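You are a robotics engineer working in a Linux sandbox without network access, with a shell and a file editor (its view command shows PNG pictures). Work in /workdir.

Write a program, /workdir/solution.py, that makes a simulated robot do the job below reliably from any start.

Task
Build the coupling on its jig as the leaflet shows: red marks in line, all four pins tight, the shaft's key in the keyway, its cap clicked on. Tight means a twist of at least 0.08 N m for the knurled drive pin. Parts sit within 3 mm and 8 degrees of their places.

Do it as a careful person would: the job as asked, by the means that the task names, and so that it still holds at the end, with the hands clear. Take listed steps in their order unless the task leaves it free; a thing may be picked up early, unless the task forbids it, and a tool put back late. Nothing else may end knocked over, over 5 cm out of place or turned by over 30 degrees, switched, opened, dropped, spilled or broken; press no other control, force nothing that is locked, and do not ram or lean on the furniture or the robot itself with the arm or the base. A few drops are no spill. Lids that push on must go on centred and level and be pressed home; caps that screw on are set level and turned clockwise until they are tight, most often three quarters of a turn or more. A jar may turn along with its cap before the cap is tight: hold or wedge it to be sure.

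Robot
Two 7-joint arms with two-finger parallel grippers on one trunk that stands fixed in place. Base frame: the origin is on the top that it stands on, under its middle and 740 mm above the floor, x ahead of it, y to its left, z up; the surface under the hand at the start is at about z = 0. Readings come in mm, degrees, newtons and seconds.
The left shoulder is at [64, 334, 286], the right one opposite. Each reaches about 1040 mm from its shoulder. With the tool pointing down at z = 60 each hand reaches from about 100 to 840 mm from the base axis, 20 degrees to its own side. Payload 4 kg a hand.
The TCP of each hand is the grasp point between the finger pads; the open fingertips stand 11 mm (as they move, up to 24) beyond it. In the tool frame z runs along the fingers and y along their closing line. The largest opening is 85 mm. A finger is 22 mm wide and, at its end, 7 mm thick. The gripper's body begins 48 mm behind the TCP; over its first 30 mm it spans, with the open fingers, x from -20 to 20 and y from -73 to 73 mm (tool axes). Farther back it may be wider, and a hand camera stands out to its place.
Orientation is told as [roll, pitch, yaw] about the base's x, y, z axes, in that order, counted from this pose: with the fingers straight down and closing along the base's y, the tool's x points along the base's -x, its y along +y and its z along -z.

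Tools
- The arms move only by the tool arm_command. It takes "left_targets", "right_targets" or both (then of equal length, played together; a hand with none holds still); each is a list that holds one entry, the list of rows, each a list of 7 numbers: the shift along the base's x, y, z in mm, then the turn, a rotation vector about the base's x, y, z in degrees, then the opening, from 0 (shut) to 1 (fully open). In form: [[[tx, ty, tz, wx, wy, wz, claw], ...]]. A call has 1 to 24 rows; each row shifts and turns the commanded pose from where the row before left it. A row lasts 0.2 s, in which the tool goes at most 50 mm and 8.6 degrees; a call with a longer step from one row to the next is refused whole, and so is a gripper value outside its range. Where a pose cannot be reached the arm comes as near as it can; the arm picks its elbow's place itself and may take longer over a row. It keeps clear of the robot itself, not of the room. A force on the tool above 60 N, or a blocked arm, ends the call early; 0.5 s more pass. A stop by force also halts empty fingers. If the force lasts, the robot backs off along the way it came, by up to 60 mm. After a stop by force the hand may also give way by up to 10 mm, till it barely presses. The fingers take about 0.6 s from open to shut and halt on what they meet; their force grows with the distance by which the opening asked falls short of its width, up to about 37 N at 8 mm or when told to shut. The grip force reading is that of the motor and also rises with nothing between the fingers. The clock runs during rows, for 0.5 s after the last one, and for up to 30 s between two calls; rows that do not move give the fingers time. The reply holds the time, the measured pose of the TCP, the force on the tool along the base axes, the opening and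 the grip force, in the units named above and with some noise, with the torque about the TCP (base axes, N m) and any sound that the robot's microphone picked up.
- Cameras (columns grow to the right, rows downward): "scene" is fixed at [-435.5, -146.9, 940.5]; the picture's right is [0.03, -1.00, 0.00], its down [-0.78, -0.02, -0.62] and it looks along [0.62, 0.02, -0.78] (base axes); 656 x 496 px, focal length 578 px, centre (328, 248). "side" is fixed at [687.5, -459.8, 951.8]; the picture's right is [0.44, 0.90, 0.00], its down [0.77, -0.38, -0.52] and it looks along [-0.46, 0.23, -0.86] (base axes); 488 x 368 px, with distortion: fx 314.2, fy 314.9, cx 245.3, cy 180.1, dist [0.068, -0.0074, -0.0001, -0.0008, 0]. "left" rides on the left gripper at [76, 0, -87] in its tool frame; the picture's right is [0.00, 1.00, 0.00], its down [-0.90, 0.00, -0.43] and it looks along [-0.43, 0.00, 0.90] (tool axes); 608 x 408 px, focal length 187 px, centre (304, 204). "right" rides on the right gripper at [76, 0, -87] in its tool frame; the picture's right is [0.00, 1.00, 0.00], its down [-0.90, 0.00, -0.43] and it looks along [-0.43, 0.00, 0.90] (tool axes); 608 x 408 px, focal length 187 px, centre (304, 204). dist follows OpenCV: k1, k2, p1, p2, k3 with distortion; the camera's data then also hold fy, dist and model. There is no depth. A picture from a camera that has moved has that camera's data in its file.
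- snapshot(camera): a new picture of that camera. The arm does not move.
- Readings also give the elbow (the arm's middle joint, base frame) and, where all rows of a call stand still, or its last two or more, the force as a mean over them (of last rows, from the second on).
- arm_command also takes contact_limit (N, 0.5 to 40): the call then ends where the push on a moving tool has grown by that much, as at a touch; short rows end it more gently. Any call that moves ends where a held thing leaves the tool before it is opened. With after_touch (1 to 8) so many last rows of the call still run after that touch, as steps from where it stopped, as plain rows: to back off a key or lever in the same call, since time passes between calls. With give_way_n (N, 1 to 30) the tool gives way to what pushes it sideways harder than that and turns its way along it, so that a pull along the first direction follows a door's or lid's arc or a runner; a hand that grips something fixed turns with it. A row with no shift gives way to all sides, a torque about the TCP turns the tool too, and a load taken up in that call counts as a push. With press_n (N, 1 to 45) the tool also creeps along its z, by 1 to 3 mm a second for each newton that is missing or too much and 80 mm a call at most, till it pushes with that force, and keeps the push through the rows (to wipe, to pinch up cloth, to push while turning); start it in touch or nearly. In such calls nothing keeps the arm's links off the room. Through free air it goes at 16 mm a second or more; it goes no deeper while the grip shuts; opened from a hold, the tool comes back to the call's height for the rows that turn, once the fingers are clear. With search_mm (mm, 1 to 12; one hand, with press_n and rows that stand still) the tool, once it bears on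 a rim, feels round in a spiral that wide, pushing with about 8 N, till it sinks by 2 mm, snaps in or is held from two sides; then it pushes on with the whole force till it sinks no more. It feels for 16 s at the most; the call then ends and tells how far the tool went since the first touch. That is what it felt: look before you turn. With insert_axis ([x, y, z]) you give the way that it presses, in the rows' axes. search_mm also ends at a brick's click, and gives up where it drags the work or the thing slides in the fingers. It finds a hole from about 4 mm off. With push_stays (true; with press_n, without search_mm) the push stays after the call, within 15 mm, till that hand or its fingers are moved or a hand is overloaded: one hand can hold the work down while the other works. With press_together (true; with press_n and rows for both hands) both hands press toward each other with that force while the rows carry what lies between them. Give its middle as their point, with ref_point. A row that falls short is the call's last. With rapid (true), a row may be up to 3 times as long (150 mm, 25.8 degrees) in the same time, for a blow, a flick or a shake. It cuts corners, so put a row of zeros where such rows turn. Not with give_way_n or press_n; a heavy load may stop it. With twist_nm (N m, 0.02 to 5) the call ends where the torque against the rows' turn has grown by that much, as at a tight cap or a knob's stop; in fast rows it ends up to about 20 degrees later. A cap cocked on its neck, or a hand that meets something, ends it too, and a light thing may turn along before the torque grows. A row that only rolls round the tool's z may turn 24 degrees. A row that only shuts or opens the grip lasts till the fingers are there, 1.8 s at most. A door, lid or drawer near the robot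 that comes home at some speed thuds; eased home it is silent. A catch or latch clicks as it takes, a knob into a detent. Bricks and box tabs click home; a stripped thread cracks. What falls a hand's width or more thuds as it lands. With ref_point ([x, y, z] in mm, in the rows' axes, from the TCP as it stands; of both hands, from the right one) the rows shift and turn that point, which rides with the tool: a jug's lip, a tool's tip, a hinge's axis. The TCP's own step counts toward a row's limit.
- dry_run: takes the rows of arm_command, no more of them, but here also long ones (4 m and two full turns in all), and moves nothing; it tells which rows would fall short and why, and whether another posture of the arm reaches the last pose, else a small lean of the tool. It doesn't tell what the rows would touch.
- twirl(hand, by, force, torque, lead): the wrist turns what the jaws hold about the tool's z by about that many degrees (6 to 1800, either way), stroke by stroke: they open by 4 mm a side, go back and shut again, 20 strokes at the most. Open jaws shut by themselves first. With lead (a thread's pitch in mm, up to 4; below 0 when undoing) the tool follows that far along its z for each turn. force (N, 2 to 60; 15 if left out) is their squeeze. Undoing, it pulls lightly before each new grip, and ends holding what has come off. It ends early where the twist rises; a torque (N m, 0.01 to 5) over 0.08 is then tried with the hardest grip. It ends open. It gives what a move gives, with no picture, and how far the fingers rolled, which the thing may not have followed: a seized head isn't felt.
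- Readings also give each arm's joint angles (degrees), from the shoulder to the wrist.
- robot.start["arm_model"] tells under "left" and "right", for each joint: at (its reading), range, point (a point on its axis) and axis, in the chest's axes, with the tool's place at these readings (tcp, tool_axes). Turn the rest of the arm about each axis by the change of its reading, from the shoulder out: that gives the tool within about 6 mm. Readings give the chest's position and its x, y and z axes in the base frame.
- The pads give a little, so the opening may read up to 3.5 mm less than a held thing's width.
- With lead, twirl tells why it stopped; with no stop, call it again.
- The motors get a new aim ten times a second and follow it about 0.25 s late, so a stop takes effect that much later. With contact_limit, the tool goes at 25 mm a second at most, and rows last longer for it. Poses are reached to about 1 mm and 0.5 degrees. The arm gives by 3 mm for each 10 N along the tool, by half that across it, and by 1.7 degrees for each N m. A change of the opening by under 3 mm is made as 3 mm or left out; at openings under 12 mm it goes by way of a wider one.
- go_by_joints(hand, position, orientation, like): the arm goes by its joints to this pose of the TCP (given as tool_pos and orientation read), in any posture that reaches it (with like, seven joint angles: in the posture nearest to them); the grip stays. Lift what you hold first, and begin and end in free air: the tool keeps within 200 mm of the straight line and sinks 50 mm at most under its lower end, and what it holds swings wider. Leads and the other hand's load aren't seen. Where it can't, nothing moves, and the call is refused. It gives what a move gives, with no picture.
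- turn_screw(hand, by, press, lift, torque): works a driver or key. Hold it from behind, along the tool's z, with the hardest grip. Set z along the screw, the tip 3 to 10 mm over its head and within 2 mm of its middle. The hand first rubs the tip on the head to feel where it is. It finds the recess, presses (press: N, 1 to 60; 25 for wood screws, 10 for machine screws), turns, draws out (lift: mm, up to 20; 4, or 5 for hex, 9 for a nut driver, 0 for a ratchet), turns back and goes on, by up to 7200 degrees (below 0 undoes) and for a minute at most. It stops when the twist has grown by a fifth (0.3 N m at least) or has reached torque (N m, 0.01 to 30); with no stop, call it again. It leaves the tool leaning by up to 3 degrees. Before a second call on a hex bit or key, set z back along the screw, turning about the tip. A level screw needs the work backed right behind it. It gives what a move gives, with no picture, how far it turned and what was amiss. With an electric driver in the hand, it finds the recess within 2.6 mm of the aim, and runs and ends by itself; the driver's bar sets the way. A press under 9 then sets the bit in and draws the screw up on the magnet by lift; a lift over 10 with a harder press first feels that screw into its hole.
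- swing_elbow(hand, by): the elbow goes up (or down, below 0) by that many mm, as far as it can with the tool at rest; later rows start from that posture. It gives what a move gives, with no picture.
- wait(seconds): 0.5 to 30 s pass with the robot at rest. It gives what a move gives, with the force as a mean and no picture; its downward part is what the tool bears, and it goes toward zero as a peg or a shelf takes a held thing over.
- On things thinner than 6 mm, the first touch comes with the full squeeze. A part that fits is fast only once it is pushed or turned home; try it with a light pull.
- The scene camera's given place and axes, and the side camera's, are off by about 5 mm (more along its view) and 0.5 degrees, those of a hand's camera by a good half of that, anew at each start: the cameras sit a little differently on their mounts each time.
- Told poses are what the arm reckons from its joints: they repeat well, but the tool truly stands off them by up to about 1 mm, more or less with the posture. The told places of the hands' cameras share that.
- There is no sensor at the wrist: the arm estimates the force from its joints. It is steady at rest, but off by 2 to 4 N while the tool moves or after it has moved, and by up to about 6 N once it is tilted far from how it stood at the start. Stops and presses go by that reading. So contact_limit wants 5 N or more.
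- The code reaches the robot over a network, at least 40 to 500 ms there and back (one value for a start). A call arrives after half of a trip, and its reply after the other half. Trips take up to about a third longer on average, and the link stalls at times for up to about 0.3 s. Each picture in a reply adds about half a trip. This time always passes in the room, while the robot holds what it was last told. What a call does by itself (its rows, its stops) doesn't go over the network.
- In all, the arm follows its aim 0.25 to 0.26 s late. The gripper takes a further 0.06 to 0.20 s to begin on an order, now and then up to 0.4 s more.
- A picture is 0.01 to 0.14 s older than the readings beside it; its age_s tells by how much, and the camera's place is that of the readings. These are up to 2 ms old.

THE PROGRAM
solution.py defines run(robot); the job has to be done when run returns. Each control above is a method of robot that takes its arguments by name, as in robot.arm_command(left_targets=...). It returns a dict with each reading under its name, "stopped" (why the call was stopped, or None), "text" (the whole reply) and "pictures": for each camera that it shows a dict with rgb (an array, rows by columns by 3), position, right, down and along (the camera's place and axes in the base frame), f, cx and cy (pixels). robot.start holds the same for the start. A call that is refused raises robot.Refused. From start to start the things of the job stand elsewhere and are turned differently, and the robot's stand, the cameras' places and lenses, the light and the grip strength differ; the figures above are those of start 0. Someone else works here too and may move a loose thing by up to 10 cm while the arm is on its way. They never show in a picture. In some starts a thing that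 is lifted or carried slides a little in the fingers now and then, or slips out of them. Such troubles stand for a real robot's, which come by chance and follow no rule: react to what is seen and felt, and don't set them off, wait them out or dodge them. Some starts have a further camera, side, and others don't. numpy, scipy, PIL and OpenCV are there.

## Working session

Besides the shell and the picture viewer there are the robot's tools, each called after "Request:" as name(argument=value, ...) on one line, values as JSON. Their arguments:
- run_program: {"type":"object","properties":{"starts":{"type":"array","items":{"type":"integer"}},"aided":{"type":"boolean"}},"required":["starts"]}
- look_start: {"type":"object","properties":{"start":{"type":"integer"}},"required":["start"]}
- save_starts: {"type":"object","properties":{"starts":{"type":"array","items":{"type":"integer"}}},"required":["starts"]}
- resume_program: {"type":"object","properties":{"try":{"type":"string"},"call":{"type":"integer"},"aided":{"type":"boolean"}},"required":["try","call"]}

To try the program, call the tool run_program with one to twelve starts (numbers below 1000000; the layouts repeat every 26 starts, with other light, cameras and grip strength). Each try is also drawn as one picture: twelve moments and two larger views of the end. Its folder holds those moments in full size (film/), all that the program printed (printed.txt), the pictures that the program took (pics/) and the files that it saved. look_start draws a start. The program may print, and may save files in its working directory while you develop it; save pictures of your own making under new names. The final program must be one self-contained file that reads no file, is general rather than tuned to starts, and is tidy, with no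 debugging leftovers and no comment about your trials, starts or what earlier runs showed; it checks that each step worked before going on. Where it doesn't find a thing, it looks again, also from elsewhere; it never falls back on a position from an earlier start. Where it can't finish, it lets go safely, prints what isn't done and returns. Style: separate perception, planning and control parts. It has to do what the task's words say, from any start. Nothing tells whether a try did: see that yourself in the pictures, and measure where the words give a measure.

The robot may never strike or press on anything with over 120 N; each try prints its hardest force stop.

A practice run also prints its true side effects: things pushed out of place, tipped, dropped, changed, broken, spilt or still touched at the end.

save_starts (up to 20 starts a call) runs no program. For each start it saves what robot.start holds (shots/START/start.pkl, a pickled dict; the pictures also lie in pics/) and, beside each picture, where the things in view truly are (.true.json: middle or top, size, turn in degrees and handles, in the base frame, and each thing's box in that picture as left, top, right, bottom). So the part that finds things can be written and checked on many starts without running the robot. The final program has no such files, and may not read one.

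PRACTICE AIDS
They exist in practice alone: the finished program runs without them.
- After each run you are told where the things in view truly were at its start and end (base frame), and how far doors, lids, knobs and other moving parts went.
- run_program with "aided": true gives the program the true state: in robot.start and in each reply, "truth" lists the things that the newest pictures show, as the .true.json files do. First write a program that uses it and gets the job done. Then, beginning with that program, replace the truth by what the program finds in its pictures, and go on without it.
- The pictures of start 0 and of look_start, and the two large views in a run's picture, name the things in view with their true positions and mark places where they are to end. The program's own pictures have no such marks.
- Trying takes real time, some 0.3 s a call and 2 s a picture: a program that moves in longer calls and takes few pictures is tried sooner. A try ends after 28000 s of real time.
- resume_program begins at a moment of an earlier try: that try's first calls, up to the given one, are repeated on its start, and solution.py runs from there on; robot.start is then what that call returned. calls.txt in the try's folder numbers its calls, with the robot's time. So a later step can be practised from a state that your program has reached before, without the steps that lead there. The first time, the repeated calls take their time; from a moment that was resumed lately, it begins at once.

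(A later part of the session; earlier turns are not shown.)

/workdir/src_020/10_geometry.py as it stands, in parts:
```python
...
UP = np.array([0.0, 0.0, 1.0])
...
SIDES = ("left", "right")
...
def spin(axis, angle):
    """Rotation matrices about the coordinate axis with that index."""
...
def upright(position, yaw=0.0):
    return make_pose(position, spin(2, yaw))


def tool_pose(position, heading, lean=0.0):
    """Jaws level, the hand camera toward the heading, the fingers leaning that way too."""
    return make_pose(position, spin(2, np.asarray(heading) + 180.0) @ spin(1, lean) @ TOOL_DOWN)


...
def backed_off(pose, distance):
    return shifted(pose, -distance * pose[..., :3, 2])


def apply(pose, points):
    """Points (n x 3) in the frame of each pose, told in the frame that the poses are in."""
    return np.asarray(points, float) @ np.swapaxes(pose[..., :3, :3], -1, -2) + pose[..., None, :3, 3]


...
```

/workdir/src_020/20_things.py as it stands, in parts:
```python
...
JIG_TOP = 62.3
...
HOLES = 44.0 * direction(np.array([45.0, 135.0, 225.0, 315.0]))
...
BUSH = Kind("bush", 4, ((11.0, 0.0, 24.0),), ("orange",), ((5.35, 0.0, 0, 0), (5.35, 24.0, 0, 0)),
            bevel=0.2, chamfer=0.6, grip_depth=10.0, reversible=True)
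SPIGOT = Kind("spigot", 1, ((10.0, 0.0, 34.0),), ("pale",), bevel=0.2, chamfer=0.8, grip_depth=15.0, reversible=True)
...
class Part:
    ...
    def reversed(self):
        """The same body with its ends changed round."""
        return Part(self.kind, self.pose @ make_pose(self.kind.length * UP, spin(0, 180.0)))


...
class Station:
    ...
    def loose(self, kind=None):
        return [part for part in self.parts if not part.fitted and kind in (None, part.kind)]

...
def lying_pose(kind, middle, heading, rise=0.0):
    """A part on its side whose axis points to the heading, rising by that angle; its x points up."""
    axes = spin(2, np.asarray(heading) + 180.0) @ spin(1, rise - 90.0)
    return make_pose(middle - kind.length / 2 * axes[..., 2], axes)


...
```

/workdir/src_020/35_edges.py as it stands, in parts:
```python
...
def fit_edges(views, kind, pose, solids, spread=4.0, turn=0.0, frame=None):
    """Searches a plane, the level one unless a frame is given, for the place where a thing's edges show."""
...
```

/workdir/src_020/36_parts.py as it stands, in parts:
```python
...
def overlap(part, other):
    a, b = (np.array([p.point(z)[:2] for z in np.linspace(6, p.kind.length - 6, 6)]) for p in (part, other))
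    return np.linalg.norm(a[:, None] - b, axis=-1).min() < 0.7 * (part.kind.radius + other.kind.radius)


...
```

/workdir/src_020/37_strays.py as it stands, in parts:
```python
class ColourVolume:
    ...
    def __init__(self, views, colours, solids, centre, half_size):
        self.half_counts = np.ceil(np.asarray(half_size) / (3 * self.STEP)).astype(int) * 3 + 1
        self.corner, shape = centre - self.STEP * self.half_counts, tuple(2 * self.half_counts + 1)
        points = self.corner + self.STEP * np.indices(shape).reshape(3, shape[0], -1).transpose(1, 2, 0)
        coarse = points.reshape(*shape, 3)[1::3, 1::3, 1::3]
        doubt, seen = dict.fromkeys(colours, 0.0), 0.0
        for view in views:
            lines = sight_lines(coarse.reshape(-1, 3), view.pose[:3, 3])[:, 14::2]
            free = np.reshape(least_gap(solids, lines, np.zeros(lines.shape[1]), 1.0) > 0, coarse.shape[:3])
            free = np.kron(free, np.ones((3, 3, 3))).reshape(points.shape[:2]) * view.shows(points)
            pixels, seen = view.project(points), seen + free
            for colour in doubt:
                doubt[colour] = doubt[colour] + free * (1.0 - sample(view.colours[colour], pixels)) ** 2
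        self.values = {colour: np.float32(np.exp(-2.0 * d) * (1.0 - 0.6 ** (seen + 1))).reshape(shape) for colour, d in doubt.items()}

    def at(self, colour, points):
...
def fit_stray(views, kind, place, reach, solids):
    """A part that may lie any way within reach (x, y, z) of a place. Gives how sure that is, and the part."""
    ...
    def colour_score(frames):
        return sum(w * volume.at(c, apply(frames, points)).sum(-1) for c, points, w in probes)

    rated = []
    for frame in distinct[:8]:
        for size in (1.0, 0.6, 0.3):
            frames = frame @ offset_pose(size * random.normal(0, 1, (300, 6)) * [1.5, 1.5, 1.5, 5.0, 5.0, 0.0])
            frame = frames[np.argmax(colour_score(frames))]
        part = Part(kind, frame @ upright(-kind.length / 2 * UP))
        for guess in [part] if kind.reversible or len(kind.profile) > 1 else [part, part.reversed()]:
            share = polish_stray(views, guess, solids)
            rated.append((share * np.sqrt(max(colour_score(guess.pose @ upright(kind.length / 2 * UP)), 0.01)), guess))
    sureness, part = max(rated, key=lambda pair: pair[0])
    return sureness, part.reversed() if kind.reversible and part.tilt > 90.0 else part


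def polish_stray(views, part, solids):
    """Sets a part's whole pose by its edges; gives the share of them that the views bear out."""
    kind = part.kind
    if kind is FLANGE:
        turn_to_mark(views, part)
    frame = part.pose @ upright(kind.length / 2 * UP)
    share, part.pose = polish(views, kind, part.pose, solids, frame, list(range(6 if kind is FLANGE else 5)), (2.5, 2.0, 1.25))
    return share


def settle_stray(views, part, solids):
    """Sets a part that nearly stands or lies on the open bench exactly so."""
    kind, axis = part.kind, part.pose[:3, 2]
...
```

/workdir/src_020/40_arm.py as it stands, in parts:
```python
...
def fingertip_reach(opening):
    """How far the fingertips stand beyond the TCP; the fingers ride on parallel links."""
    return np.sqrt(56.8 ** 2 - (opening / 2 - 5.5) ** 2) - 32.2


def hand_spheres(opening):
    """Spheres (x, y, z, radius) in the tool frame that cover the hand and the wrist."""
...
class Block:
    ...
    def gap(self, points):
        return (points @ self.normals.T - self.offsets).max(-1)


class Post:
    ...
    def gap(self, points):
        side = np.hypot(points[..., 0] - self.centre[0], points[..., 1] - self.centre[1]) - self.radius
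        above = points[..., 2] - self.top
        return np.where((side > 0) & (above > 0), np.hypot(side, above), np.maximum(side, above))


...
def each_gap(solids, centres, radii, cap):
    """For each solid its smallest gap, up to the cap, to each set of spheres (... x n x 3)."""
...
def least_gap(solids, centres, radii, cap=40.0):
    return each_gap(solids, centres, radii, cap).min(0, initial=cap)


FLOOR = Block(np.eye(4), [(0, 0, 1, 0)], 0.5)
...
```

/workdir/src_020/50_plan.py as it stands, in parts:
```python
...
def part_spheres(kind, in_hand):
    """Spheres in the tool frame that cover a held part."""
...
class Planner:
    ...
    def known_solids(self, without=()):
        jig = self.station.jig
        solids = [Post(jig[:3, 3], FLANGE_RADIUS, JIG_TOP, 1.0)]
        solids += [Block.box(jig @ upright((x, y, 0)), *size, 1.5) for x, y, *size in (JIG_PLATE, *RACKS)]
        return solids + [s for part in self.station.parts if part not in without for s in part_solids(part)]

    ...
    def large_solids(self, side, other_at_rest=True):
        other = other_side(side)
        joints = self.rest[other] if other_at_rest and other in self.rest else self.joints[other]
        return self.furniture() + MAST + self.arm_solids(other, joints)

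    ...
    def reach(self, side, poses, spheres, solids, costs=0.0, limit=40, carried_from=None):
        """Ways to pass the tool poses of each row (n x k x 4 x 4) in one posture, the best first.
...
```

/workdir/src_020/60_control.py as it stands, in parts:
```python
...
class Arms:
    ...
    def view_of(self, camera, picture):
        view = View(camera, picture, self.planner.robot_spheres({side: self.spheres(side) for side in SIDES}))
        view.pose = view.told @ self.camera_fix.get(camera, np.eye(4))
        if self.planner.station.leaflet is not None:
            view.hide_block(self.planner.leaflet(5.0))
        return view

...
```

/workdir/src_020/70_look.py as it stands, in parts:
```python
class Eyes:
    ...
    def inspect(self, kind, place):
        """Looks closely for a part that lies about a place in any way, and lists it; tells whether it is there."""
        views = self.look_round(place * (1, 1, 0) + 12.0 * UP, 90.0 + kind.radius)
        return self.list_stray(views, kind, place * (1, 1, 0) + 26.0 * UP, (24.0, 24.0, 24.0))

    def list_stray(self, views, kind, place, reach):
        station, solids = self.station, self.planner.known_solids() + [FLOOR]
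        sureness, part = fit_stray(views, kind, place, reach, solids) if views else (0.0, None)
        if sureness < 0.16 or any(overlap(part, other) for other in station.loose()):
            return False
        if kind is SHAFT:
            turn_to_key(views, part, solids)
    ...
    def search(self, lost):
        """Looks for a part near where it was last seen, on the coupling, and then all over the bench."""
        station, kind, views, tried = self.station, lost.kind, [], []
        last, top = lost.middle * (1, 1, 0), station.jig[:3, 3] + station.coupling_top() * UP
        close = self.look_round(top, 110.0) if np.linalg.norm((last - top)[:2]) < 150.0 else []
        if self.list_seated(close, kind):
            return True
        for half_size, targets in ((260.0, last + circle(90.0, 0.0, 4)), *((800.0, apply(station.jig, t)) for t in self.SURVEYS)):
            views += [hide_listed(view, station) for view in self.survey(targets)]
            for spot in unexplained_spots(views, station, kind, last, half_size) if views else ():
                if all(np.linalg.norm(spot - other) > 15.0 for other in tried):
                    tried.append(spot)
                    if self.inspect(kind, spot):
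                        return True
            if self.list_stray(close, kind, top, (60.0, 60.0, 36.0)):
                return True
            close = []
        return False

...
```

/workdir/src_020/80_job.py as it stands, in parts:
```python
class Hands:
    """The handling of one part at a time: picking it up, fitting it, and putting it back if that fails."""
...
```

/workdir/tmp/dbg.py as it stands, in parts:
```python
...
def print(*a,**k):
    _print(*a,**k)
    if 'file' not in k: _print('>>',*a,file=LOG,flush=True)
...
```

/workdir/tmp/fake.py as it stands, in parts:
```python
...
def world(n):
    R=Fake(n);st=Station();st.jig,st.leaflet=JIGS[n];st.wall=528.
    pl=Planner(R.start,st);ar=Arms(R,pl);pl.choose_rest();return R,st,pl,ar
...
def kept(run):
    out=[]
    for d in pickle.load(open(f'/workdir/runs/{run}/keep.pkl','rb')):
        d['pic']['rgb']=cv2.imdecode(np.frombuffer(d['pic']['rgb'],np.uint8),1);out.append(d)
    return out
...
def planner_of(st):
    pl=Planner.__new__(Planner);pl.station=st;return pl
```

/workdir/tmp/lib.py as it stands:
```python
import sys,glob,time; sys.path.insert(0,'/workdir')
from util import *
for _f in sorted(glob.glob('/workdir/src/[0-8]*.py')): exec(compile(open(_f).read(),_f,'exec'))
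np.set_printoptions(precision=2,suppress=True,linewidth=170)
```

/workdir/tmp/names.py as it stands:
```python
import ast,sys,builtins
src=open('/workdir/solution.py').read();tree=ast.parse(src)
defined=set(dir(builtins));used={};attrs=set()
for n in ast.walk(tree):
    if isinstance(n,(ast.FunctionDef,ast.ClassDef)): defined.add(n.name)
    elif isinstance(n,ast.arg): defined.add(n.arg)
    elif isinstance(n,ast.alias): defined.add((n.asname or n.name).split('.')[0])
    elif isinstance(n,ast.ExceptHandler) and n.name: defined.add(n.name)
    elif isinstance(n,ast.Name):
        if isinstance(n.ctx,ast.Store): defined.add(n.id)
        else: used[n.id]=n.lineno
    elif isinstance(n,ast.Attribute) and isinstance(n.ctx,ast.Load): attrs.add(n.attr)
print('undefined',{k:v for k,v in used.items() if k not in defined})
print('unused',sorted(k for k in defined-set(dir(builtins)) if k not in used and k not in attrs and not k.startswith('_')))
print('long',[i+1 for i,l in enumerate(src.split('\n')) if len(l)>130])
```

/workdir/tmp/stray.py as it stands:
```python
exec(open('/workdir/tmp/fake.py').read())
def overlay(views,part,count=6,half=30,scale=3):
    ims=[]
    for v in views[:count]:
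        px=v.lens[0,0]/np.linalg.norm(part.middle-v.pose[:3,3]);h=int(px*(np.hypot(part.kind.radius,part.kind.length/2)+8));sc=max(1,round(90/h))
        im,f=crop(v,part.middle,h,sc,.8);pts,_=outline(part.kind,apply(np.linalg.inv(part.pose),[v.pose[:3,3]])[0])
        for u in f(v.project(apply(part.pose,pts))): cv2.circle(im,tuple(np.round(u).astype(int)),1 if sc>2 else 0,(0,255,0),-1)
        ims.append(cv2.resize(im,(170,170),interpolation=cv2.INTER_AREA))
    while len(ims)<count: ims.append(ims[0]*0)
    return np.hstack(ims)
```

View /workdir/tmp/o.png

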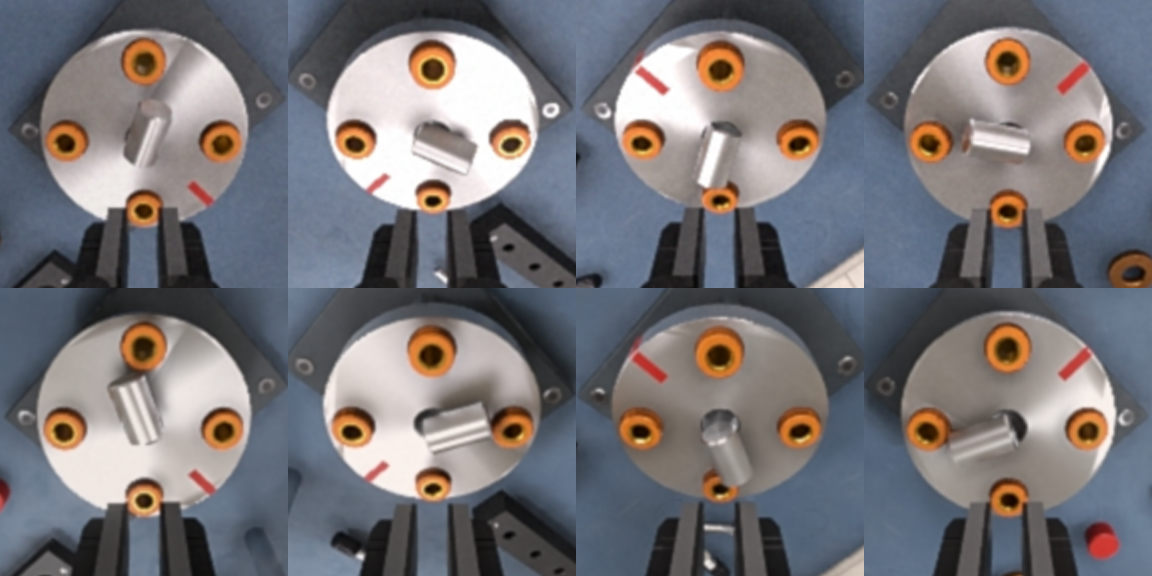

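```bash
cd /workdir && python3 - <<'E'
import re
p='src/37_strays.py';s=open(p).read()
s=s.replace('''        self.values = {colour: np.float32(np.exp(-2.0 * d) * (1.0 - 0.6 ** (seen + 1))).reshape(shape) for colour, d in doubt.items()}
''','''        trust = (1.0 - 0.6 ** (seen + 1)) * np.all([solid.gap(points) > -2.0 for solid in solids], axis=0)
        self.values = {colour: np.float32(trust * np.exp(-2.0 * d)).reshape(shape) for colour, d in doubt.items()}
''')
s=s.replace('''            share = polish_stray(views, guess, solids)
            rated.append((share * np.sqrt(max(colour_score(guess.pose @ upright(kind.length / 2 * UP)), 0.01)), guess))
    sureness, part = max(rated, key=lambda pair: pair[0])
    return sureness, part.reversed() if kind.reversible and part.tilt > 90.0 else part


def polish_stray(views, part, solids):
    """Sets a part's whole pose by its edges; gives the share of them that the views bear out."""
''','''            share = polish_stray(views, guess, solids)
            rated.append((share * np.sqrt(max(colour_score(guess.pose @ upright(kind.length / 2 * UP)), 0.01)), guess))
    return max(rated, key=lambda pair: pair[0])


def fit_lying(views, kind, place, solids):
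    """A part that lies about a place on a surface of its own colour, so that only its edges tell it."""
    poses = (lying_pose(kind, place + kind.radius * UP, heading) for heading in np.arange(0.0, 180.0, 12.0))
    parts = [Part(kind, fit_edges(views, kind, pose, solids, 30.0)[1]) for pose in poses]
    return max(((polish_stray(views, part, solids), part) for part in parts), key=lambda pair: pair[0])


def polish_stray(views, part, solids):
    """Sets a part's whole pose by its edges; gives the share of them that the views bear out, or 0 if it cannot be there."""
''')
s=s.replace('''(2.5, 2.0, 1.25))
    return share
''','''(2.5, 2.0, 1.25))
    if kind.reversible and part.tilt > 90.0:
        part.pose = part.reversed().pose
    buried = least_gap(solids, part_spheres(kind, part.pose)[:, None, :3], np.zeros(1)) < 0.0
    return share if buried.mean() < 0.4 else 0.0
''')
open(p,'w').write(s)
E
cat > tmp/t26.py <<'E'
exec(open('/workdir/tmp/stray.py').read())
ims=[]
for run in ('020_start12','020_start13'):
    K=[d for d in kept(run) if d['by']=='look_from']
    j=K[-1]['jig'][:3,3]
    sel=[d for d in K if np.linalg.norm(d['tool'][:2,3]-j[:2])<60 and any('spigot' in t['name'] and t['centre'][2]>60 for t in d['truth']) and len([p for p in d['parts'] if p[2]])==4][:4]
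    print(run,[d['n'] for d in sel],[t for t in sel[0]['truth'] if 'spigot' in t['name']][0])
    V=[view_of(d)[0] for d in sel];st=view_of(sel[0])[1];S=planner_of(st).known_solids()+[FLOOR]
    t=time.time();s,p=fit_lying(V,SPIGOT,j+JIG_TOP*UP,S);print('lying',s,p.middle,p.tilt,time.time()-t);ims.append(overlay(V,p,4))
    for k in (SPIGOT,BUSH):
        t=time.time();s,p=fit_stray(V,k,j+70*UP,(60,60,36),S);print('stray',k.name,s,p.middle,p.tilt,time.time()-t)
    sel=[d for d in K if np.linalg.norm(d['tool'][:2,3]-j[:2])<60 and not any('spigot' in t['name'] and t['centre'][2]>60 for t in d['truth']) and len([p for p in d['parts'] if p[2]])>0][:4]
    if sel:
        V=[view_of(d)[0] for d in sel];st=view_of(sel[0])[1];S=planner_of(st).known_solids()+[FLOOR]
        s,p=fit_lying(V,SPIGOT,j+JIG_TOP*UP,S);print('none there',[d['n'] for d in sel],s,p.middle,p.tilt)
cv2.imwrite('tmp/o.png',np.vstack(ims)[...,::-1].astype(np.uint8))
E
python3 tmp/t26.py
```

```text
020_start12 [280, 282, 284, 286] {'name': 'centring spigot', 'centre': [339.0, -264.0, 71.0], 'size': [20.0, 20.0, 34.0], 'yaw': 76.0, 'tilt': 74, 'foot_top_z': [55.0, 87.0]}
lying 0.5635593220338984 [ 339.97 -263.45   71.05] 77.00622686243923 9.323116540908813
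stray spigot 0.1648523992016202 [ 361.48 -291.43   69.8 ] 78.26317762895452 7.709931373596191
stray bush 0.12185905412976522 [ 332.9  -308.13   79.05] 4.855807057486994 7.124730110168457
none there [140, 171, 173, 175] 0.3103448275862069 [ 337.27 -283.76   71.44] 85.755513018714
020_start13 [462, 464, 466, 468] {'name': 'centring spigot', 'centre': [346.0, -258.0, 72.0], 'size': [20.0, 20.0, 34.0], 'yaw': 111.0, 'tilt': 89, 'foot_top_z': [58.0, 86.0]}
lying 0.5650406504065041 [ 345.85 -257.92   72.18] 88.40743418472911 8.386785507202148
stray spigot 0.1166614055633545 [ 361.08 -288.09   70.6 ] 80.17051371860686 7.341116905212402
stray bush 0.10888158584653641 [ 332.87 -305.99   80.91] 5.542959602541115 7.051804780960083
none there [315, 317, 319, 321] 0.24663677130044842 [ 339.24 -286.72   70.45] 87.2015244707993
```

```bash
cd /workdir && python3 - <<'E'
p='src/37_strays.py';s=open(p).read()
s=s.replace('''    return max(((polish_stray(views, part, solids), part) for part in parts), key=lambda pair: pair[0])
''','''    return max(((0.45 * polish_stray(views, part, solids), part) for part in parts), key=lambda pair: pair[0])
''')
open(p,'w').write(s)
p='src/70_look.py';s=open(p).read()
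s=s.replace('''        return self.list_stray(views, kind, place * (1, 1, 0) + 26.0 * UP, (24.0, 24.0, 24.0))

    def list_stray(self, views, kind, place, reach):
        station, solids = self.station, self.planner.known_solids() + [FLOOR]
        sureness, part = fit_stray(views, kind, place, reach, solids) if views else (0.0, None)
        if sureness < 0.16 or any(overlap(part, other) for other in station.loose()):
            return False
''','''        return self.list_stray(views, kind, fit_stray, place * (1, 1, 0) + 26.0 * UP, (24.0, 24.0, 24.0))

    def list_stray(self, views, kind, finder, *where):
        station, solids = self.station, self.planner.known_solids() + [FLOOR]
        sureness, part = finder(views, kind, *where, solids) if views else (0.0, None)
        if sureness < 0.2:
            return False
''')
s=s.replace('''            if self.list_stray(close, kind, top, (60.0, 60.0, 36.0)):
                return True
''','''            if kind is SPIGOT and self.list_stray(close, kind, fit_lying, station.jig[:3, 3] + JIG_TOP * UP):
                return True
            if self.list_stray(close, kind, fit_stray, top, (60.0, 60.0, 36.0)):
                return True
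''')
open(p,'w').write(s)
E
./build.sh && python3 tmp/names.py
```

```text
undefined {}
unused []
long [476, 775, 1271, 1469, 1517, 1803]
```

Request:
run_program(starts=[114,115,116,117])

```text
start 114: the program ran to its end; ended at 1662 s after 459 calls; force stops 0; side effects: none; picture: runs/021_start114/film.png
truly, at the start (base frame, mm): buffer bush middle [378.0, -126.0, 12.0], turned 108.0 degrees; buffer bush middle [498.0, -213.0, 12.0], turned -58.0 degrees; buffer bush middle [395.0, -484.0, 12.0], turned -40.0 degrees; buffer bush middle [203.0, -338.0, 12.0], turned -152.0 degrees; centring spigot middle [325.0, -48.0, 17.0], turned -34.0 degrees; bronze spacer middle [-27.0, -195.0, 5.0], turned 55.0 degrees; coupling flange middle [38.0, 179.0, 15.0], turned -134.0 degrees; keyed shaft middle [207.0, -36.0, 38.0], turned -113.0 degrees; shaft cap middle [-87.0, -99.0, 9.0], turned 18.0 degrees; knurled drive pin middle [524.0, -329.0, 9.0], turned 99.0 degrees; knurled drive pin middle [319.0, -374.0, 9.0], turned -55.0 degrees; knurled drive pin middle [397.0, -285.0, 9.0], turned -47.0 degrees; knurled drive pin middle [424.0, -262.0, 9.0], turned -48.0 degrees; leaflet middle [534.0, -1.0, 133.0], turned -31.0 degrees
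truly, at the end (base frame, mm): buffer bush middle [262.0, -235.0, 58.0], turned 120.0 degrees; buffer bush middle [306.0, -190.0, 58.0], turned -150.0 degrees; buffer bush middle [261.0, -147.0, 58.0], turned 121.0 degrees; centring spigot middle [262.0, -191.0, 63.0], turned -91.0 degrees; bronze spacer middle [262.0, -191.0, 67.0], turned 83.0 degrees; coupling flange middle [262.0, -191.0, 87.0], turned -44.0 degrees; keyed shaft middle [261.0, -192.0, 118.0], turned -46.0 degrees; shaft cap middle [262.0, -191.0, 150.0], turned 81.0 degrees; knurled drive pin middle [262.0, -235.0, 80.0], turned -69.0 degrees; knurled drive pin middle [218.0, -192.0, 80.0], turned 122.0 degrees; knurled drive pin middle [261.0, -147.0, 80.0], turned -21.0 degrees; knurled drive pin middle [306.0, -190.0, 80.0], turned -28.0 degrees; buffer box middle [219.0, 417.0, 26.0], turned -37.0 degrees
put in pin 3: the right arm was stopped on its way: stopped (right hand): the held thing left the tool; the commanded pose is now the measured one
The pin was found again.
The coupling is built.

start 115: the program ran to its end; ended at 1247 s after 339 calls; force stops 0; side effects: none; picture: runs/021_start115/film.png
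truly, at the start (base frame, mm): buffer bush middle [239.0, 366.0, 12.0], turned 160.0 degrees; buffer bush middle [338.0, 166.0, 12.0], turned 100.0 degrees; buffer bush middle [96.0, 236.0, 12.0], turned -107.0 degrees; buffer bush middle [270.0, 46.0, 12.0], turned -168.0 degrees; centring spigot middle [294.0, 226.0, 17.0], turned 80.0 degrees; bronze spacer middle [258.0, 422.0, 5.0], turned 86.0 degrees; coupling flange middle [256.0, 588.0, 15.0], turned -139.0 degrees; keyed shaft middle [30.0, 219.0, 38.0], turned -26.0 degrees; shaft cap middle [213.0, 136.0, 9.0], turned -78.0 degrees; knurled drive pin middle [333.0, 299.0, 9.0], turned -48.0 degrees; knurled drive pin middle [256.0, -155.0, 9.0], turned 40.0 degrees; knurled drive pin middle [49.0, 159.0, 9.0], turned -138.0 degrees; knurled drive pin middle [295.0, 112.0, 9.0], turned 41.0 degrees; leaflet middle [493.0, 179.0, 133.0], turned -84.0 degrees; buffer box middle [600.0, 690.0, 26.0], turned -82.0 degrees; coupling carton middle [590.0, -290.0, 65.0], turned -93.0 degrees
truly, at the end (base frame, mm): buffer bush middle [231.0, 261.0, 58.0], turned -88.0 degrees; buffer bush middle [169.0, 199.0, 58.0], turned 77.0 degrees; buffer bush middle [169.0, 261.0, 58.0], turned -128.0 degrees; buffer bush middle [231.0, 199.0, 58.0], turned 161.0 degrees; centring spigot middle [200.0, 230.0, 63.0], turned 94.0 degrees; coupling flange middle [200.0, 230.0, 87.0], turned -89.0 degrees; keyed shaft middle [30.0, 219.0, 38.0], turned -26.0 degrees; shaft cap middle [213.0, 136.0, 9.0], turned -78.0 degrees; knurled drive pin middle [232.0, 199.0, 80.0], turned -55.0 degrees; knurled drive pin middle [231.0, 261.0, 80.0], turned 59.0 degrees; knurled drive pin middle [169.0, 261.0, 85.0], turned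 33.0 degrees; knurled drive pin middle [169.0, 198.0, 80.0], turned -80.0 degrees
tighten pin 4: a pin is out of reach
tighten pin 4: a pin is out of reach
tighten pin 4: a pin is out of reach
tighten pin 4: a pin is out of reach
tighten pin 4: a pin is out of reach
tighten pin 4: a pin is out of reach
Not done: tighten pin 4; put in the shaft, key in the keyway; click on the cap

start 116: the program ran to its end; ended at 1314 s after 378 calls; force stops 0; side effects: none; picture: runs/021_start116/film.png
truly, at the start (base frame, mm): buffer bush middle [627.0, -371.0, 12.0], turned 153.0 degrees; buffer bush middle [569.0, -289.0, 12.0], turned -168.0 degrees; buffer bush middle [495.0, -292.0, 12.0], turned -179.0 degrees; buffer bush middle [478.0, -206.0, 12.0], turned -61.0 degrees; centring spigot middle [156.0, -77.0, 17.0], turned 51.0 degrees; bronze spacer middle [224.0, -118.0, 5.0], turned 114.0 degrees; coupling flange middle [162.0, 63.0, 15.0], turned 117.0 degrees; keyed shaft middle [16.0, -184.0, 38.0], turned 174.0 degrees; shaft cap middle [258.0, -32.0, 9.0], turned 144.0 degrees; knurled drive pin middle [708.0, -459.0, 9.0], turned -32.0 degrees; knurled drive pin middle [301.0, -568.0, 9.0], turned -115.0 degrees; knurled drive pin middle [353.0, -486.0, 9.0], turned 127.0 degrees; knurled drive pin middle [563.0, -421.0, 9.0], turned -70.0 degrees; leaflet middle [587.0, -58.0, 133.0], turned -34.0 degrees
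truly, at the end (base frame, mm): buffer bush middle [288.0, -261.0, 58.0], turned -60.0 degrees; buffer bush middle [333.0, -218.0, 58.0], turned -90.0 degrees; buffer bush middle [376.0, -262.0, 58.0], turned -150.0 degrees; buffer bush middle [332.0, -306.0, 58.0], turned -90.0 degrees; centring spigot middle [332.0, -262.0, 63.0], turned 125.0 degrees; bronze spacer middle [333.0, -262.0, 67.0], turned 159.0 degrees; coupling flange middle [332.0, -262.0, 87.0], turned -46.0 degrees; keyed shaft middle [331.0, -263.0, 118.0], turned -47.0 degrees; shaft cap middle [332.0, -262.0, 150.0], turned 156.0 degrees; knurled drive pin middle [332.0, -306.0, 80.0], turned -75.0 degrees; knurled drive pin middle [333.0, -218.0, 80.0], turned 77.0 degrees; knurled drive pin middle [288.0, -261.0, 80.0], turned 122.0 degrees; knurled drive pin middle [376.0, -262.0, 80.0], turned -3.0 degrees; buffer box middle [290.0, 346.0, 26.0], turned -37.0 degrees
The coupling is built.

start 117: the program ran to its end; ended at 1586 s after 423 calls; force stops 0; side effects: none; picture: runs/021_start117/film.png
truly, at the start (base frame, mm): buffer bush middle [201.0, -108.0, 12.0], turned 148.0 degrees; buffer bush middle [391.0, -175.0, 12.0], turned 61.0 degrees; buffer bush middle [281.0, -547.0, 12.0], turned -52.0 degrees; buffer bush middle [305.0, -416.0, 12.0], turned -45.0 degrees; centring spigot middle [200.0, -290.0, 17.0], turned 96.0 degrees; bronze spacer middle [325.0, -82.0, 5.0], turned 86.0 degrees; coupling flange middle [199.0, 118.0, 15.0], turned -5.0 degrees; keyed shaft middle [209.0, -357.0, 38.0], turned -63.0 degrees; shaft cap middle [256.0, -142.0, 9.0], turned 139.0 degrees; knurled drive pin middle [258.0, -453.0, 9.0], turned -137.0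 degrees; knurled drive pin middle [487.0, -254.0, 9.0], turned -95.0 degrees; knurled drive pin middle [349.0, -570.0, 9.0], turned -20.0 degrees; knurled drive pin middle [540.0, -274.0, 9.0], turned -151.0 degrees; leaflet middle [581.0, -38.0, 133.0], turned -34.0 degrees
truly, at the end (base frame, mm): buffer bush middle [376.0, -261.0, 58.0], turned 30.0 degrees; buffer bush middle [332.0, -306.0, 58.0], turned 60.0 degrees; buffer bush middle [332.0, -218.0, 58.0], turned -60.0 degrees; buffer bush middle [288.0, -262.0, 58.0], turned -30.0 degrees; centring spigot middle [332.0, -262.0, 63.0], turned 112.0 degrees; bronze spacer middle [332.0, -262.0, 67.0], turned 88.0 degrees; coupling flange middle [332.0, -262.0, 87.0], turned -45.0 degrees; keyed shaft middle [331.0, -263.0, 118.0], turned -45.0 degrees; shaft cap middle [332.0, -262.0, 150.0], turned 96.0 degrees; knurled drive pin middle [288.0, -262.0, 80.0], turned 117.0 degrees; knurled drive pin middle [333.0, -306.0, 80.0], turned -68.0 degrees; knurled drive pin middle [376.0, -261.0, 80.0], turned -44.0 degrees; knurled drive pin middle [332.0, -218.0, 80.0], turned 113.0 degrees; buffer box middle [290.0, 346.0, 26.0], turned -37.0 degrees
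put on the flange, red marks in line: the right arm was stopped on its way: stopped (right hand): the held thing left the tool; the commanded pose is now the measured one
The flange was found again.
The coupling is built.
```

```bash
cd /workdir && cat tmp/t8.py; sed -n 99,188p src/40_arm.py; sed -n 6,45p src/40_arm.py
```

```text
exec(open('/workdir/tmp/fake.py').read())
for n in (map(int,sys.argv[1:]) if sys.argv[1:] else STARTS):
    R,st,pl,ar=world(n);st.parts=true_parts(truth(n),n);st.surveyed=True;tp=TransferPlanner(pl);out=[];T0=time.time()
    for kind in [BUSH]*4+[SPIGOT,SPACER,FLANGE]+[PIN]*4+[SHAFT,CAP]:
        seat=seat_on(st.jig,kind,st.free_places(kind)[0]);s=''
        for k in range(4):
            t0=time.time();x=tp.choose(st.loose(kind),seat,lambda p:p.at_rest);t0=time.time()-t0
            s+=('%s%.1f'%(x.side[0],x.cost) if x else 'NONE')+('(%ds)'%t0 if t0>8 else '')
            if not x or not x.seat.on_bench: break
            x.part.pose=x.end;s+='>'
        part=x.part if x else st.loose(kind)[0]
        out.append(kind.name[:3]+':'+s)
        part.pose,part.fitted=shifted(seat.pose,5*UP*(kind is PIN)),True
    print(n,'%ds'%(time.time()-T0),' '.join(out),flush=True)
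class ArmModel:
    """Kinematics and rough shape of one arm; all methods take many postures at once."""

    JOINT_AXES = (2, 1, 2, 1, 2, 1, 2)
    # Links as (joints before it, both ends as (sideways, up) in the stretched arm, radius).
    LINKS = ((0, (0, 0), (0, 200), 47), (1, (-22, 286), (32, 286), 50), (2, (32, 300), (12, 470), 46),
             (3, (12, 470), (32, 690), 46), (3, (-22, 706), (32, 706), 50), (4, (-20, 720), (0, 880), 42),
             (5, (0, 880), (-15, 1010), 37), (5, (-20, 1021), (20, 1021), 40))

    def __init__(self, start, side):
        model = start["arm_model"][side]
        chest = make_pose(start["chest position"], np.array(start["chest axes"], float).T)
        carry, self.points, self.signs = chest, [], []
        for axis, point, at, index in zip(model["axis"], model["point"], model["at"], self.JOINT_AXES):
            self.points.append(apply(carry, [point])[0])
            self.signs.append(np.sign((carry[:3, :3] @ axis)[index]))
            back = Rotation.from_rotvec(-at * unit(axis), degrees=True).as_matrix()
            carry = carry @ make_pose(point - back @ point, back)
        self.points, self.signs = np.array(self.points), np.array(self.signs)
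        self.tool = carry @ make_pose(model["tcp"], np.array(model["tool_axes"], float).T)
        self.tool[:3, :3] = np.round(self.tool[:3, :3])
        self.low, self.high = np.array(model["range"], float).T
        self.base = np.array([*self.points[0, :2], 0.0])
        self.shoulder = self.base + UP * self.points[1, 2]
        self.upper, self.fore, self.hand = np.diff([*self.points[[1, 3, 5], 2], self.tool[2, 3]])
        outward = np.sign(self.points[2, 1] - self.points[0, 1])
        self.link_ends = np.array([[self.base + (0, outward * y, z) for y, z in ends] for _, *ends, _ in self.LINKS])
        self.link_radii = np.array([link[3] for link in self.LINKS], float)

    def frames(self, joints):
        """How each link, from the base out, is moved from its place in the stretched arm."""
        frames = [np.broadcast_to(np.eye(4), joints.shape[:-1] + (4, 4))]
        for k, index in enumerate(self.JOINT_AXES):
            turn = spin(index, self.signs[k] * joints[..., k])
            frames.append(frames[-1] @ make_pose(self.points[k] - turn @ self.points[k], turn))
        return frames

    def forward(self, joints):
        return self.frames(joints)[-1] @ self.tool

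    def links(self, frames):
        return np.stack([apply(frames[link[0]], ends) for link, ends in zip(self.LINKS, self.link_ends)], -3)

    def joint_room(self, joints):
        return np.minimum(joints - self.low, self.high - joints).min(-1)

    def inverse(self, poses, swivel, shoulder_flip, wrist_flip):
        """Joint angles for tool poses with the elbow swung by swivel, and whether they reach them."""
        aim = poses[..., :3, 3] - self.hand * poses[..., :3, 2]
        for _ in range(4):
            joints = self._inverse_without_offsets(aim, poses[..., :3, :3], swivel, shoulder_flip, wrist_flip)
            miss = poses[..., :3, 3] - self.forward(joints)[..., :3, 3]
            aim = aim + miss
        return joints, np.linalg.norm(miss, axis=-1) < 1.5

    def _inverse_without_offsets(self, wrist, axes, swivel, shoulder_flip, wrist_flip):
        span = np.linalg.norm(wrist - self.shoulder, axis=-1, keepdims=True)
        out = (wrist - self.shoulder) / span
        span = np.clip(span, self.upper - self.fore + 1, self.upper + self.fore - 1)
        along = (self.upper ** 2 - self.fore ** 2 + span ** 2) / (2 * span)
        high = unit(UP - out * out[..., 2:])
        swivel = np.radians(swivel)[..., None]
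        upper = along * out + np.sqrt(self.upper ** 2 - along ** 2) * (
            np.cos(swivel) * high + np.sin(swivel) * np.cross(out, high))
        fore = unit(span * out - upper)
        a1 = azimuth_of(upper) + 180.0 * shoulder_flip
        a2 = np.degrees(np.arccos(np.clip(upper[..., 2] / self.upper, -1, 1))) * (1 - 2 * shoulder_flip)
        frame = spin(2, a1) @ spin(1, a2)
        local = np.einsum("...ji,...j->...i", frame, fore)
        a3, a4 = azimuth_of(local), np.degrees(np.arccos(np.clip(local[..., 2], -1, 1)))
        rest = np.swapaxes(frame @ spin(2, a3) @ spin(1, a4), -1, -2) @ axes @ self.tool[:3, :3].T
        a5 = azimuth_of(rest[..., 2]) + 180.0 * wrist_flip
        a6 = np.degrees(np.arccos(np.clip(rest[..., 2, 2], -1, 1))) * (1 - 2 * wrist_flip)
        a7 = np.degrees(np.arctan2(rest[..., 2, 1], -rest[..., 2, 0])) + 180.0 * wrist_flip
        return wrap(np.stack([a1, a2, a3, a4, a5, a6, a7], -1) * self.signs)

    def follow(self, joints, poses):
        """The postures that the arm passes as its tool goes to the poses with least joint motion."""
        for _ in range(5):
            frames = self.frames(joints)
            tool = frames[-1] @ self.tool
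            axes = np.stack([s * f[..., :3, i] for f, i, s in zip(frames, self.JOINT_AXES, self.signs)], -2)
            pivots = np.stack([apply(f, [p])[..., 0, :] for f, p in zip(frames, self.points)], -2)
            jacobian = np.concatenate([np.cross(axes, tool[..., None, :3, 3] - pivots) / 300.0, axes], -1)
            turn = 0.5 * np.cross(tool[..., :3, :3], poses[..., :3, :3], axis=-2).sum(-1)
            miss = np.concatenate([(poses[..., :3, 3] - tool[..., :3, 3]) / 300.0, turn], -1)
            normal = np.swapaxes(jacobian, -1, -2) @ jacobian + 1e-4 * np.eye(6)
            joints = joints + np.degrees(jacobian @ np.linalg.solve(normal, miss[..., None]))[..., 0]
        return joints, np.linalg.norm(miss, axis=-1) < 0.003

FINGER_HALF_WIDTH = 11.0
FULL_OPENING = 85.0


def fingertip_reach(opening):
    """How far the fingertips stand beyond the TCP; the fingers ride on parallel links."""
    return np.sqrt(56.8 ** 2 - (opening / 2 - 5.5) ** 2) - 32.2


def hand_spheres(opening):
    """Spheres (x, y, z, radius) in the tool frame that cover the hand and the wrist."""
    tip, jaw = fingertip_reach(opening), opening / 2
    spheres = [(0, 0, -112, 40), (0, 0, -150, 41), (0, 0, -190, 39), (0, 0, -230, 39), (0, 0, -270, 44),
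               (84, 0, -103, 24), (55, 0, -118, 12), (-45, 0, -92, 20), (-45, 0, -117, 20)]
    for s in (-1, 1):
        spheres += [(x, s * (jaw + y), tip - 1, 1) for x in (-10, -3.5, 3.5, 10) for y in (1, 6)]
        spheres += [(x, s * (jaw + 3.5), tip - back, 3.8) for x in (-7.5, 0, 7.5) for back in (5, 12, 19)]
        spheres += [(x, s * (jaw + 5.5), tip - back, 5.5) for x in (-5.5, 5.5) for back in (27, 35)]
        spheres += [(0, s * (jaw + 16), tip - 52, 15), (0, s * (jaw / 2 + 36), tip / 2 - 62, 17),
                    (0, s * 55, -75, 19), (0, s * 18, -70, 22), (62, s * 24, -152, 26)]
    return np.array(spheres, float)


class Block:
    """A convex obstacle, given by its faces as (outward normal, offset) in the frame of a pose."""

    def __init__(self, pose, faces, margin):
        faces = np.array(faces, float)
        self.normals = faces[:, :3] @ pose[:3, :3].T
        self.offsets = faces[:, 3] + self.normals @ pose[:3, 3] + margin

    @classmethod
    def box(cls, pose, length, width, height, margin):
        return cls(pose, [(1, 0, 0, length / 2), (-1, 0, 0, length / 2), (0, 1, 0, width / 2),
                          (0, -1, 0, width / 2), (0, 0, 1, height)], margin)

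    def gap(self, points):
        return (points @ self.normals.T - self.offsets).max(-1)
```

```bash
cd /workdir && cat > tmp/t27.py <<'E'
exec(open('/workdir/tmp/fake.py').read())
for n in (map(int,sys.argv[1:]) if sys.argv[1:] else STARTS):
    R,st,pl,ar=world(n);st.surveyed=True;width=17.;out=[]
    for h in apply(st.jig,HOLES):
        grips = tool_pose((*h[:2], Hands.TWIRL_TIPS + fingertip_reach(width)), np.arange(0.0, 360.0, 15.0))
        hand = hand_spheres(width + 10.0)
        swept = np.vstack([np.column_stack([hand[:, :3] @ spin(2, turn), hand[:, 3]]) for turn in range(0, 360, 30)])
        poses = np.stack([backed_off(grips, 50.0), grips], 1);s=''
        for side in SIDES:
            w=pl.reach(side,poses,[hand,swept],[])
            c=apply(grips[0],swept[:,:3]);G=each_gap(pl.large_solids(side),c,swept[:,3],99.)
            s+=' %s:%s(%d#%d)'%(side[0],'%.1f'%w[0].cost if w else '--',G.min(),G.argmin())
        out.append(s)
    print(n,st.jig[:2,3].round(),' |'.join(out))
E
python3 tmp/t27.py
```

```text
Traceback (most recent call last):
  File "/workdir/tmp/t27.py", line 11, in <module>
    c=apply(grips[0],swept[:,:3]);G=each_gap(pl.large_solids(side),c,swept[:,3],99.)
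                                    ~~~~~~~~^^^^^^^^^^^^^^^^^^^^^^^^^^^^^^^^^^^^^^^^
  File "/workdir/src/40_arm.py", line 82, in each_gap
    gap[near] = np.minimum(cap, (solid.gap(centres[near]) - radii).min(-1))
    ~~~^^^^^^
TypeError: 'numpy.float64' object does not support item assignment
```

```bash
cd /workdir && sed -i 's/c=apply(grips\[0\],/c=apply(grips[:1],/' tmp/t27.py && python3 tmp/t27.py; sed -n 63,88p src/40_arm.py
```

```text
0 [ 262. -191.]  l:0.1(52#8) r:1.1(97#4) | l:0.1(99#0) r:0.4(99#0) | l:0.1(79#4) r:0.5(79#4) | l:0.1(46#7) r:1.5(75#4)
1 [200.  80.]  l:0.3(26#4) r:0.1(26#4) | l:0.2(59#4) r:0.1(59#4) | l:0.4(59#4) r:0.1(59#4) | l:0.6(32#4) r:0.1(32#4)
2 [200. 130.]  l:0.6(30#4) r:0.1(30#4) | l:0.4(59#4) r:0.1(59#4) | l:0.6(66#4) r:0.1(66#4) | l:2.3(53#4) r:0.1(35#7)
3 [ 332. -262.]  l:0.2(98#8) r:0.4(99#0) | l:0.1(99#0) r:0.2(99#0) | l:0.1(99#0) r:0.3(99#0) | l:0.1(68#8) r:0.6(99#0)
4 [ 250. -220.]  l:0.2(12#7) r:--(96#4) | l:0.1(63#8) r:0.6(99#0) | l:0.1(86#4) r:0.5(86#4) | l:0.1(48#7) r:1.4(74#4)
5 [ 332. -262.]  l:0.2(97#8) r:0.4(99#0) | l:0.1(99#0) r:0.3(99#0) | l:0.1(99#0) r:0.4(99#0) | l:0.1(68#8) r:0.6(99#0)
6 [250. 280.]  l:--(96#4) r:0.1(13#7) | l:0.6(99#0) r:0.1(69#8) | l:1.2(99#0) r:0.1(53#8) | l:--(99#0) r:--(-4#8)
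7 [ 250. -220.]  l:0.1(12#7) r:--(96#4) | l:0.1(63#8) r:0.6(99#0) | l:0.1(86#4) r:0.4(86#4) | l:0.1(49#7) r:1.4(74#4)
8 [ 250. -220.]  l:0.1(12#7) r:--(96#4) | l:0.1(63#8) r:0.6(99#0) | l:0.1(86#4) r:0.4(86#4) | l:0.1(48#7) r:1.4(74#4)
9 [ 332. -262.]  l:0.2(98#8) r:0.4(99#0) | l:0.1(99#0) r:0.2(99#0) | l:0.1(99#0) r:0.3(99#0) | l:0.1(68#8) r:0.6(99#0)
10 [ 262. -191.]  l:0.1(52#8) r:1.1(97#4) | l:0.1(99#0) r:0.4(99#0) | l:0.1(79#4) r:0.5(79#4) | l:0.1(47#7) r:1.5(75#4)
11 [200. 230.]  l:--(75#4) r:0.2(8#7) | l:1.4(79#4) r:0.1(50#7) | l:--(99#0) r:0.1(18#8) | l:--(99#0) r:--(-31#8)
12 [ 332. -262.]  l:0.2(97#8) r:0.4(99#0) | l:0.1(99#0) r:0.3(99#0) | l:0.1(99#0) r:0.4(99#0) | l:0.1(68#8) r:0.6(99#0)
13 [ 332. -262.]  l:0.2(97#8) r:0.4(99#0) | l:0.1(99#0) r:0.2(99#0) | l:0.1(99#0) r:0.3(99#0) | l:0.1(68#8) r:0.6(99#0)
14 [150. 180.]  l:--(40#4) r:0.2(28#7) | l:1.3(45#4) r:0.1(45#4) | l:--(79#4) r:0.4(5#8) | l:--(79#4) r:--(-27#7)
15 [ 200. -170.]  l:0.4(7#7) r:--(78#4) | l:0.1(48#8) r:1.4(79#4) | l:0.2(66#4) r:0.5(66#4) | l:0.2(35#4) r:1.2(35#4)
16 [ 332. -262.]  l:0.2(98#8) r:0.4(99#0) | l:0.1(99#0) r:0.2(99#0) | l:0.1(99#0) r:0.4(99#0) | l:0.1(68#8) r:0.6(99#0)
17 [200. 130.]  l:0.6(30#4) r:0.3(30#4) | l:0.5(59#4) r:0.3(59#4) | l:0.7(66#4) r:0.3(66#4) | l:1.9(53#4) r:0.3(35#7)
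18 [ 332. -262.]  l:0.2(97#8) r:0.4(99#0) | l:0.1(99#0) r:0.2(99#0) | l:0.1(99#0) r:0.3(99#0) | l:0.1(68#8) r:0.6(99#0)
20 [250.  80.]  l:0.3(56#4) r:0.3(56#4) | l:0.2(79#4) r:0.3(79#4) | l:0.3(79#4) r:0.3(79#4) | l:0.5(56#4) r:0.3(56#4)
21 [ 262. -262.]  l:0.1(36#8) r:2.1(99#0) | l:0.1(85#8) r:0.5(99#0) | l:0.1(64#7) r:0.7(97#4) | l:0.2(8#7) r:--(99#0)
22 [150. 180.]  l:--(40#4) r:0.1(28#7) | l:1.3(45#4) r:0.1(45#4) | l:--(79#4) r:0.4(5#8) | l:--(79#4) r:--(-27#7)
23 [ 332. -262.]  l:0.2(98#8) r:0.4(99#0) | l:0.1(99#0) r:0.2(99#0) | l:0.1(99#0) r:0.3(99#0) | l:0.1(68#8) r:0.6(99#0)
24 [250. 180.]  l:0.6(56#4) r:0.1(56#4) | l:0.4(79#4) r:0.1(79#4) | l:0.5(96#4) r:0.1(78#8) | l:2.6(79#4) r:0.1(33#7)
25 [ 332. -262.]  l:0.2(97#8) r:0.4(99#0) | l:0.1(99#0) r:0.2(99#0) | l:0.1(99#0) r:0.4(99#0) | l:0.1(68#8) r:0.6(99#0)

class Rod:
    """A cylinder with round ends."""

    def __init__(self, a, b, radius, margin):
        self.a, self.b, self.radius = np.array(a, float), np.array(b, float), radius + margin

    def gap(self, points):
        return segment_gap(points, self.a, self.b) - self.radius


def each_gap(solids, centres, radii, cap):
    """For each solid its smallest gap, up to the cap, to each set of spheres (... x n x 3)."""
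    gaps = np.full((len(solids), *centres.shape[:-2]), float(cap))
    middle = centres.mean(-2)
    extent = (np.linalg.norm(centres - middle[..., None, :], axis=-1) + radii).max(-1)
    for gap, solid in zip(gaps, solids):
        near = solid.gap(middle) - extent < cap
        if near.any():
            gap[near] = np.minimum(cap, (solid.gap(centres[near]) - radii).min(-1))
    return gaps


def least_gap(solids, centres, radii, cap=40.0):
    return each_gap(solids, centres, radii, cap).min(0, initial=cap)
```

```bash
cd /workdir && grep -n "twirl" -A0 runs/021_start114/calls.txt | head -12 | cut -c1-200; grep -l twirl runs/*/printed.txt runs/*/log.txt | tr '\n' ' '; grep "twirl" -B1 runs/019_start7/log.txt | head -24 | cut -c1-260; ls runs/021_start114
```

```text
371:371 1086.9 s twirl
--
373:373 1119.8 s twirl
--
375:375 1160.4 s twirl
--
377:377 1181.9 s twirl
--
384:384 1216.4 s twirl
--
386:386 1249.0 s twirl
--
runs/015_start0/printed.txt runs/017_start0/log.txt runs/017_start1/log.txt runs/017_start3/log.txt runs/018_start2/log.txt runs/018_start4/log.txt runs/018_start5/log.txt runs/018_start6/log.txt runs/018_start8/log.txt runs/018_start9/log.txt runs/019_start4/log.txt runs/019_start7/log.txt runs/019_start8/log.txt    340 892.0 move arm_c l {'contact_limit': 7.0} [218.9, -251.1, 129.1] [0.9, -0.4, -0.7] 27.5 
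   341 914.8 tighten twirl l {'by': 360, 'force': 15, 'torque': 0.15} [219.5, -250.8, 129.0] [1.1, -0.4, -0.8] 26.5 ['fingers rolled: 360.0', 'strokes: 3']
   342 916.2 move arm_c l {'contact_limit': 7.0} [218.9, -250.2, 129.4] [0.3, -0.2, -0.9] 26.5 
   343 947.7 tighten twirl l {'by': 360, 'force': 15, 'torque': 0.15} [219.7, -250.2, 128.4] [0.7, 0.0, -1.0] 26.5 ['fingers rolled: 360.0', 'strokes: 3']
   344 949.2 move arm_c l {'contact_limit': 7.0} [218.5, -250.9, 129.4] [0.7, -0.1, -1.6] 26.5 
   345 980.4 tighten twirl l {'by': 360, 'force': 15, 'torque': 0.15} [219.7, -250.8, 128.8] [1.4, -0.6, -1.1] 25.8 ['fingers rolled: 360.0', 'strokes: 3']
   346 981.9 move arm_c l {'contact_limit': 7.0} [219.1, -251.1, 129.1] [0.1, -0.6, -1.2] 25.8 
   347 1002.1 tighten twirl l {'by': 360, 'force': 15, 'torque': 0.15} [219.0, -251.1, 129.2] [0.6, -0.9, -0.9] 27.2 ['fingers rolled: 2.0', 'strokes: 2', 'stopped: the twist at the wrist rose to the torque asked for']
   348 1003.6 move arm_c l {'contact_limit': 7.0} [219.1, -251.1, 129.2] [0.7, -1.3, -0.7] 27.2 
   349 1016.1 tighten twirl l {'by': 360, 'force': 15, 'torque': 0.15} [219.1, -251.1, 129.1] [0.0, 0.1, -2.1] 26.5 ['fingers rolled: 13.0', 'strokes: 2', 'stopped: the twist at the wrist rose to the torque asked for']
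--
   355 1027.5 move arm_c l {'contact_limit': 7.0} [281.8, -251.1, 128.8] [0.8, 0.3, -1.4] 26.5 
   356 1059.0 tighten twirl l {'by': 360, 'force': 15, 'torque': 0.15} [281.5, -250.7, 128.6] [0.6, 0.2, -0.4] 26.5 ['fingers rolled: 360.0', 'strokes: 4']
   357 1060.4 move arm_c l {'contact_limit': 7.0} [282.0, -251.4, 128.1] [0.8, -0.8, -1.0] 26.5 
   358 1092.5 tighten twirl l {'by': 360, 'force': 15, 'torque': 0.15} [281.8, -250.5, 126.4] [1.1, 0.4, -1.2] 26.5 ['fingers rolled: 360.0', 'strokes: 4']
   359 1094.0 move arm_c l {'contact_limit': 7.0} [281.3, -251.5, 129.2] [1.4, -0.1, -1.1] 26.5 
   360 1133.7 tighten twirl l {'by': 360, 'force': 15, 'torque': 0.15} [281.3, -250.9, 128.9] [0.5, 0.1, -1.8] 26.5 ['fingers rolled: 360.0', 'strokes: 5']
   361 1135.2 move arm_c l {'contact_limit': 7.0} [281.3, -252.0, 128.9] [-0.5, 0.6, -1.4] 26.5 
   362 1147.3 tighten twirl l {'by': 360, 'force': 15, 'torque': 0.15} [280.9, -252.5, 129.0] [0.0, 0.0, -0.8] 27.2 ['fingers rolled: 1.0', 'strokes: 2', 'stopped: the twist at the wrist rose to the torque asked for']
   363 1148.8 move arm_c l {'contact_limit': 7.0} [281.7, -251.5, 129.2] [0.3, -0.1, -0.5] 27.2 
   364 1161.1 tighten twirl l {'by': 360, 'force': 15, 'torque': 0.15} [281.2, -250.5, 128.8] [0.2, 0.1, -0.7] 26.5 ['fingers rolled: 13.0', 'strokes: 2', 'stopped: the twist at the wrist rose to the torque asked for']
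--
   370 1173.1 move arm_c l {'contact_limit': 7.0} [281.1, -189.3, 128.4] [0.3, -0.4, -1.2] 26.5 
   371 1195.4 tighten twirl l {'by': 360, 'force': 15, 'torque': 0.15} [281.3, -189.1, 128.4] [0.5, 0.1, -1.2] 25.8 ['fingers rolled: 360.0', 'strokes: 3']
calls.txt
film
film.png
pics
printed.txt
solution.py
```

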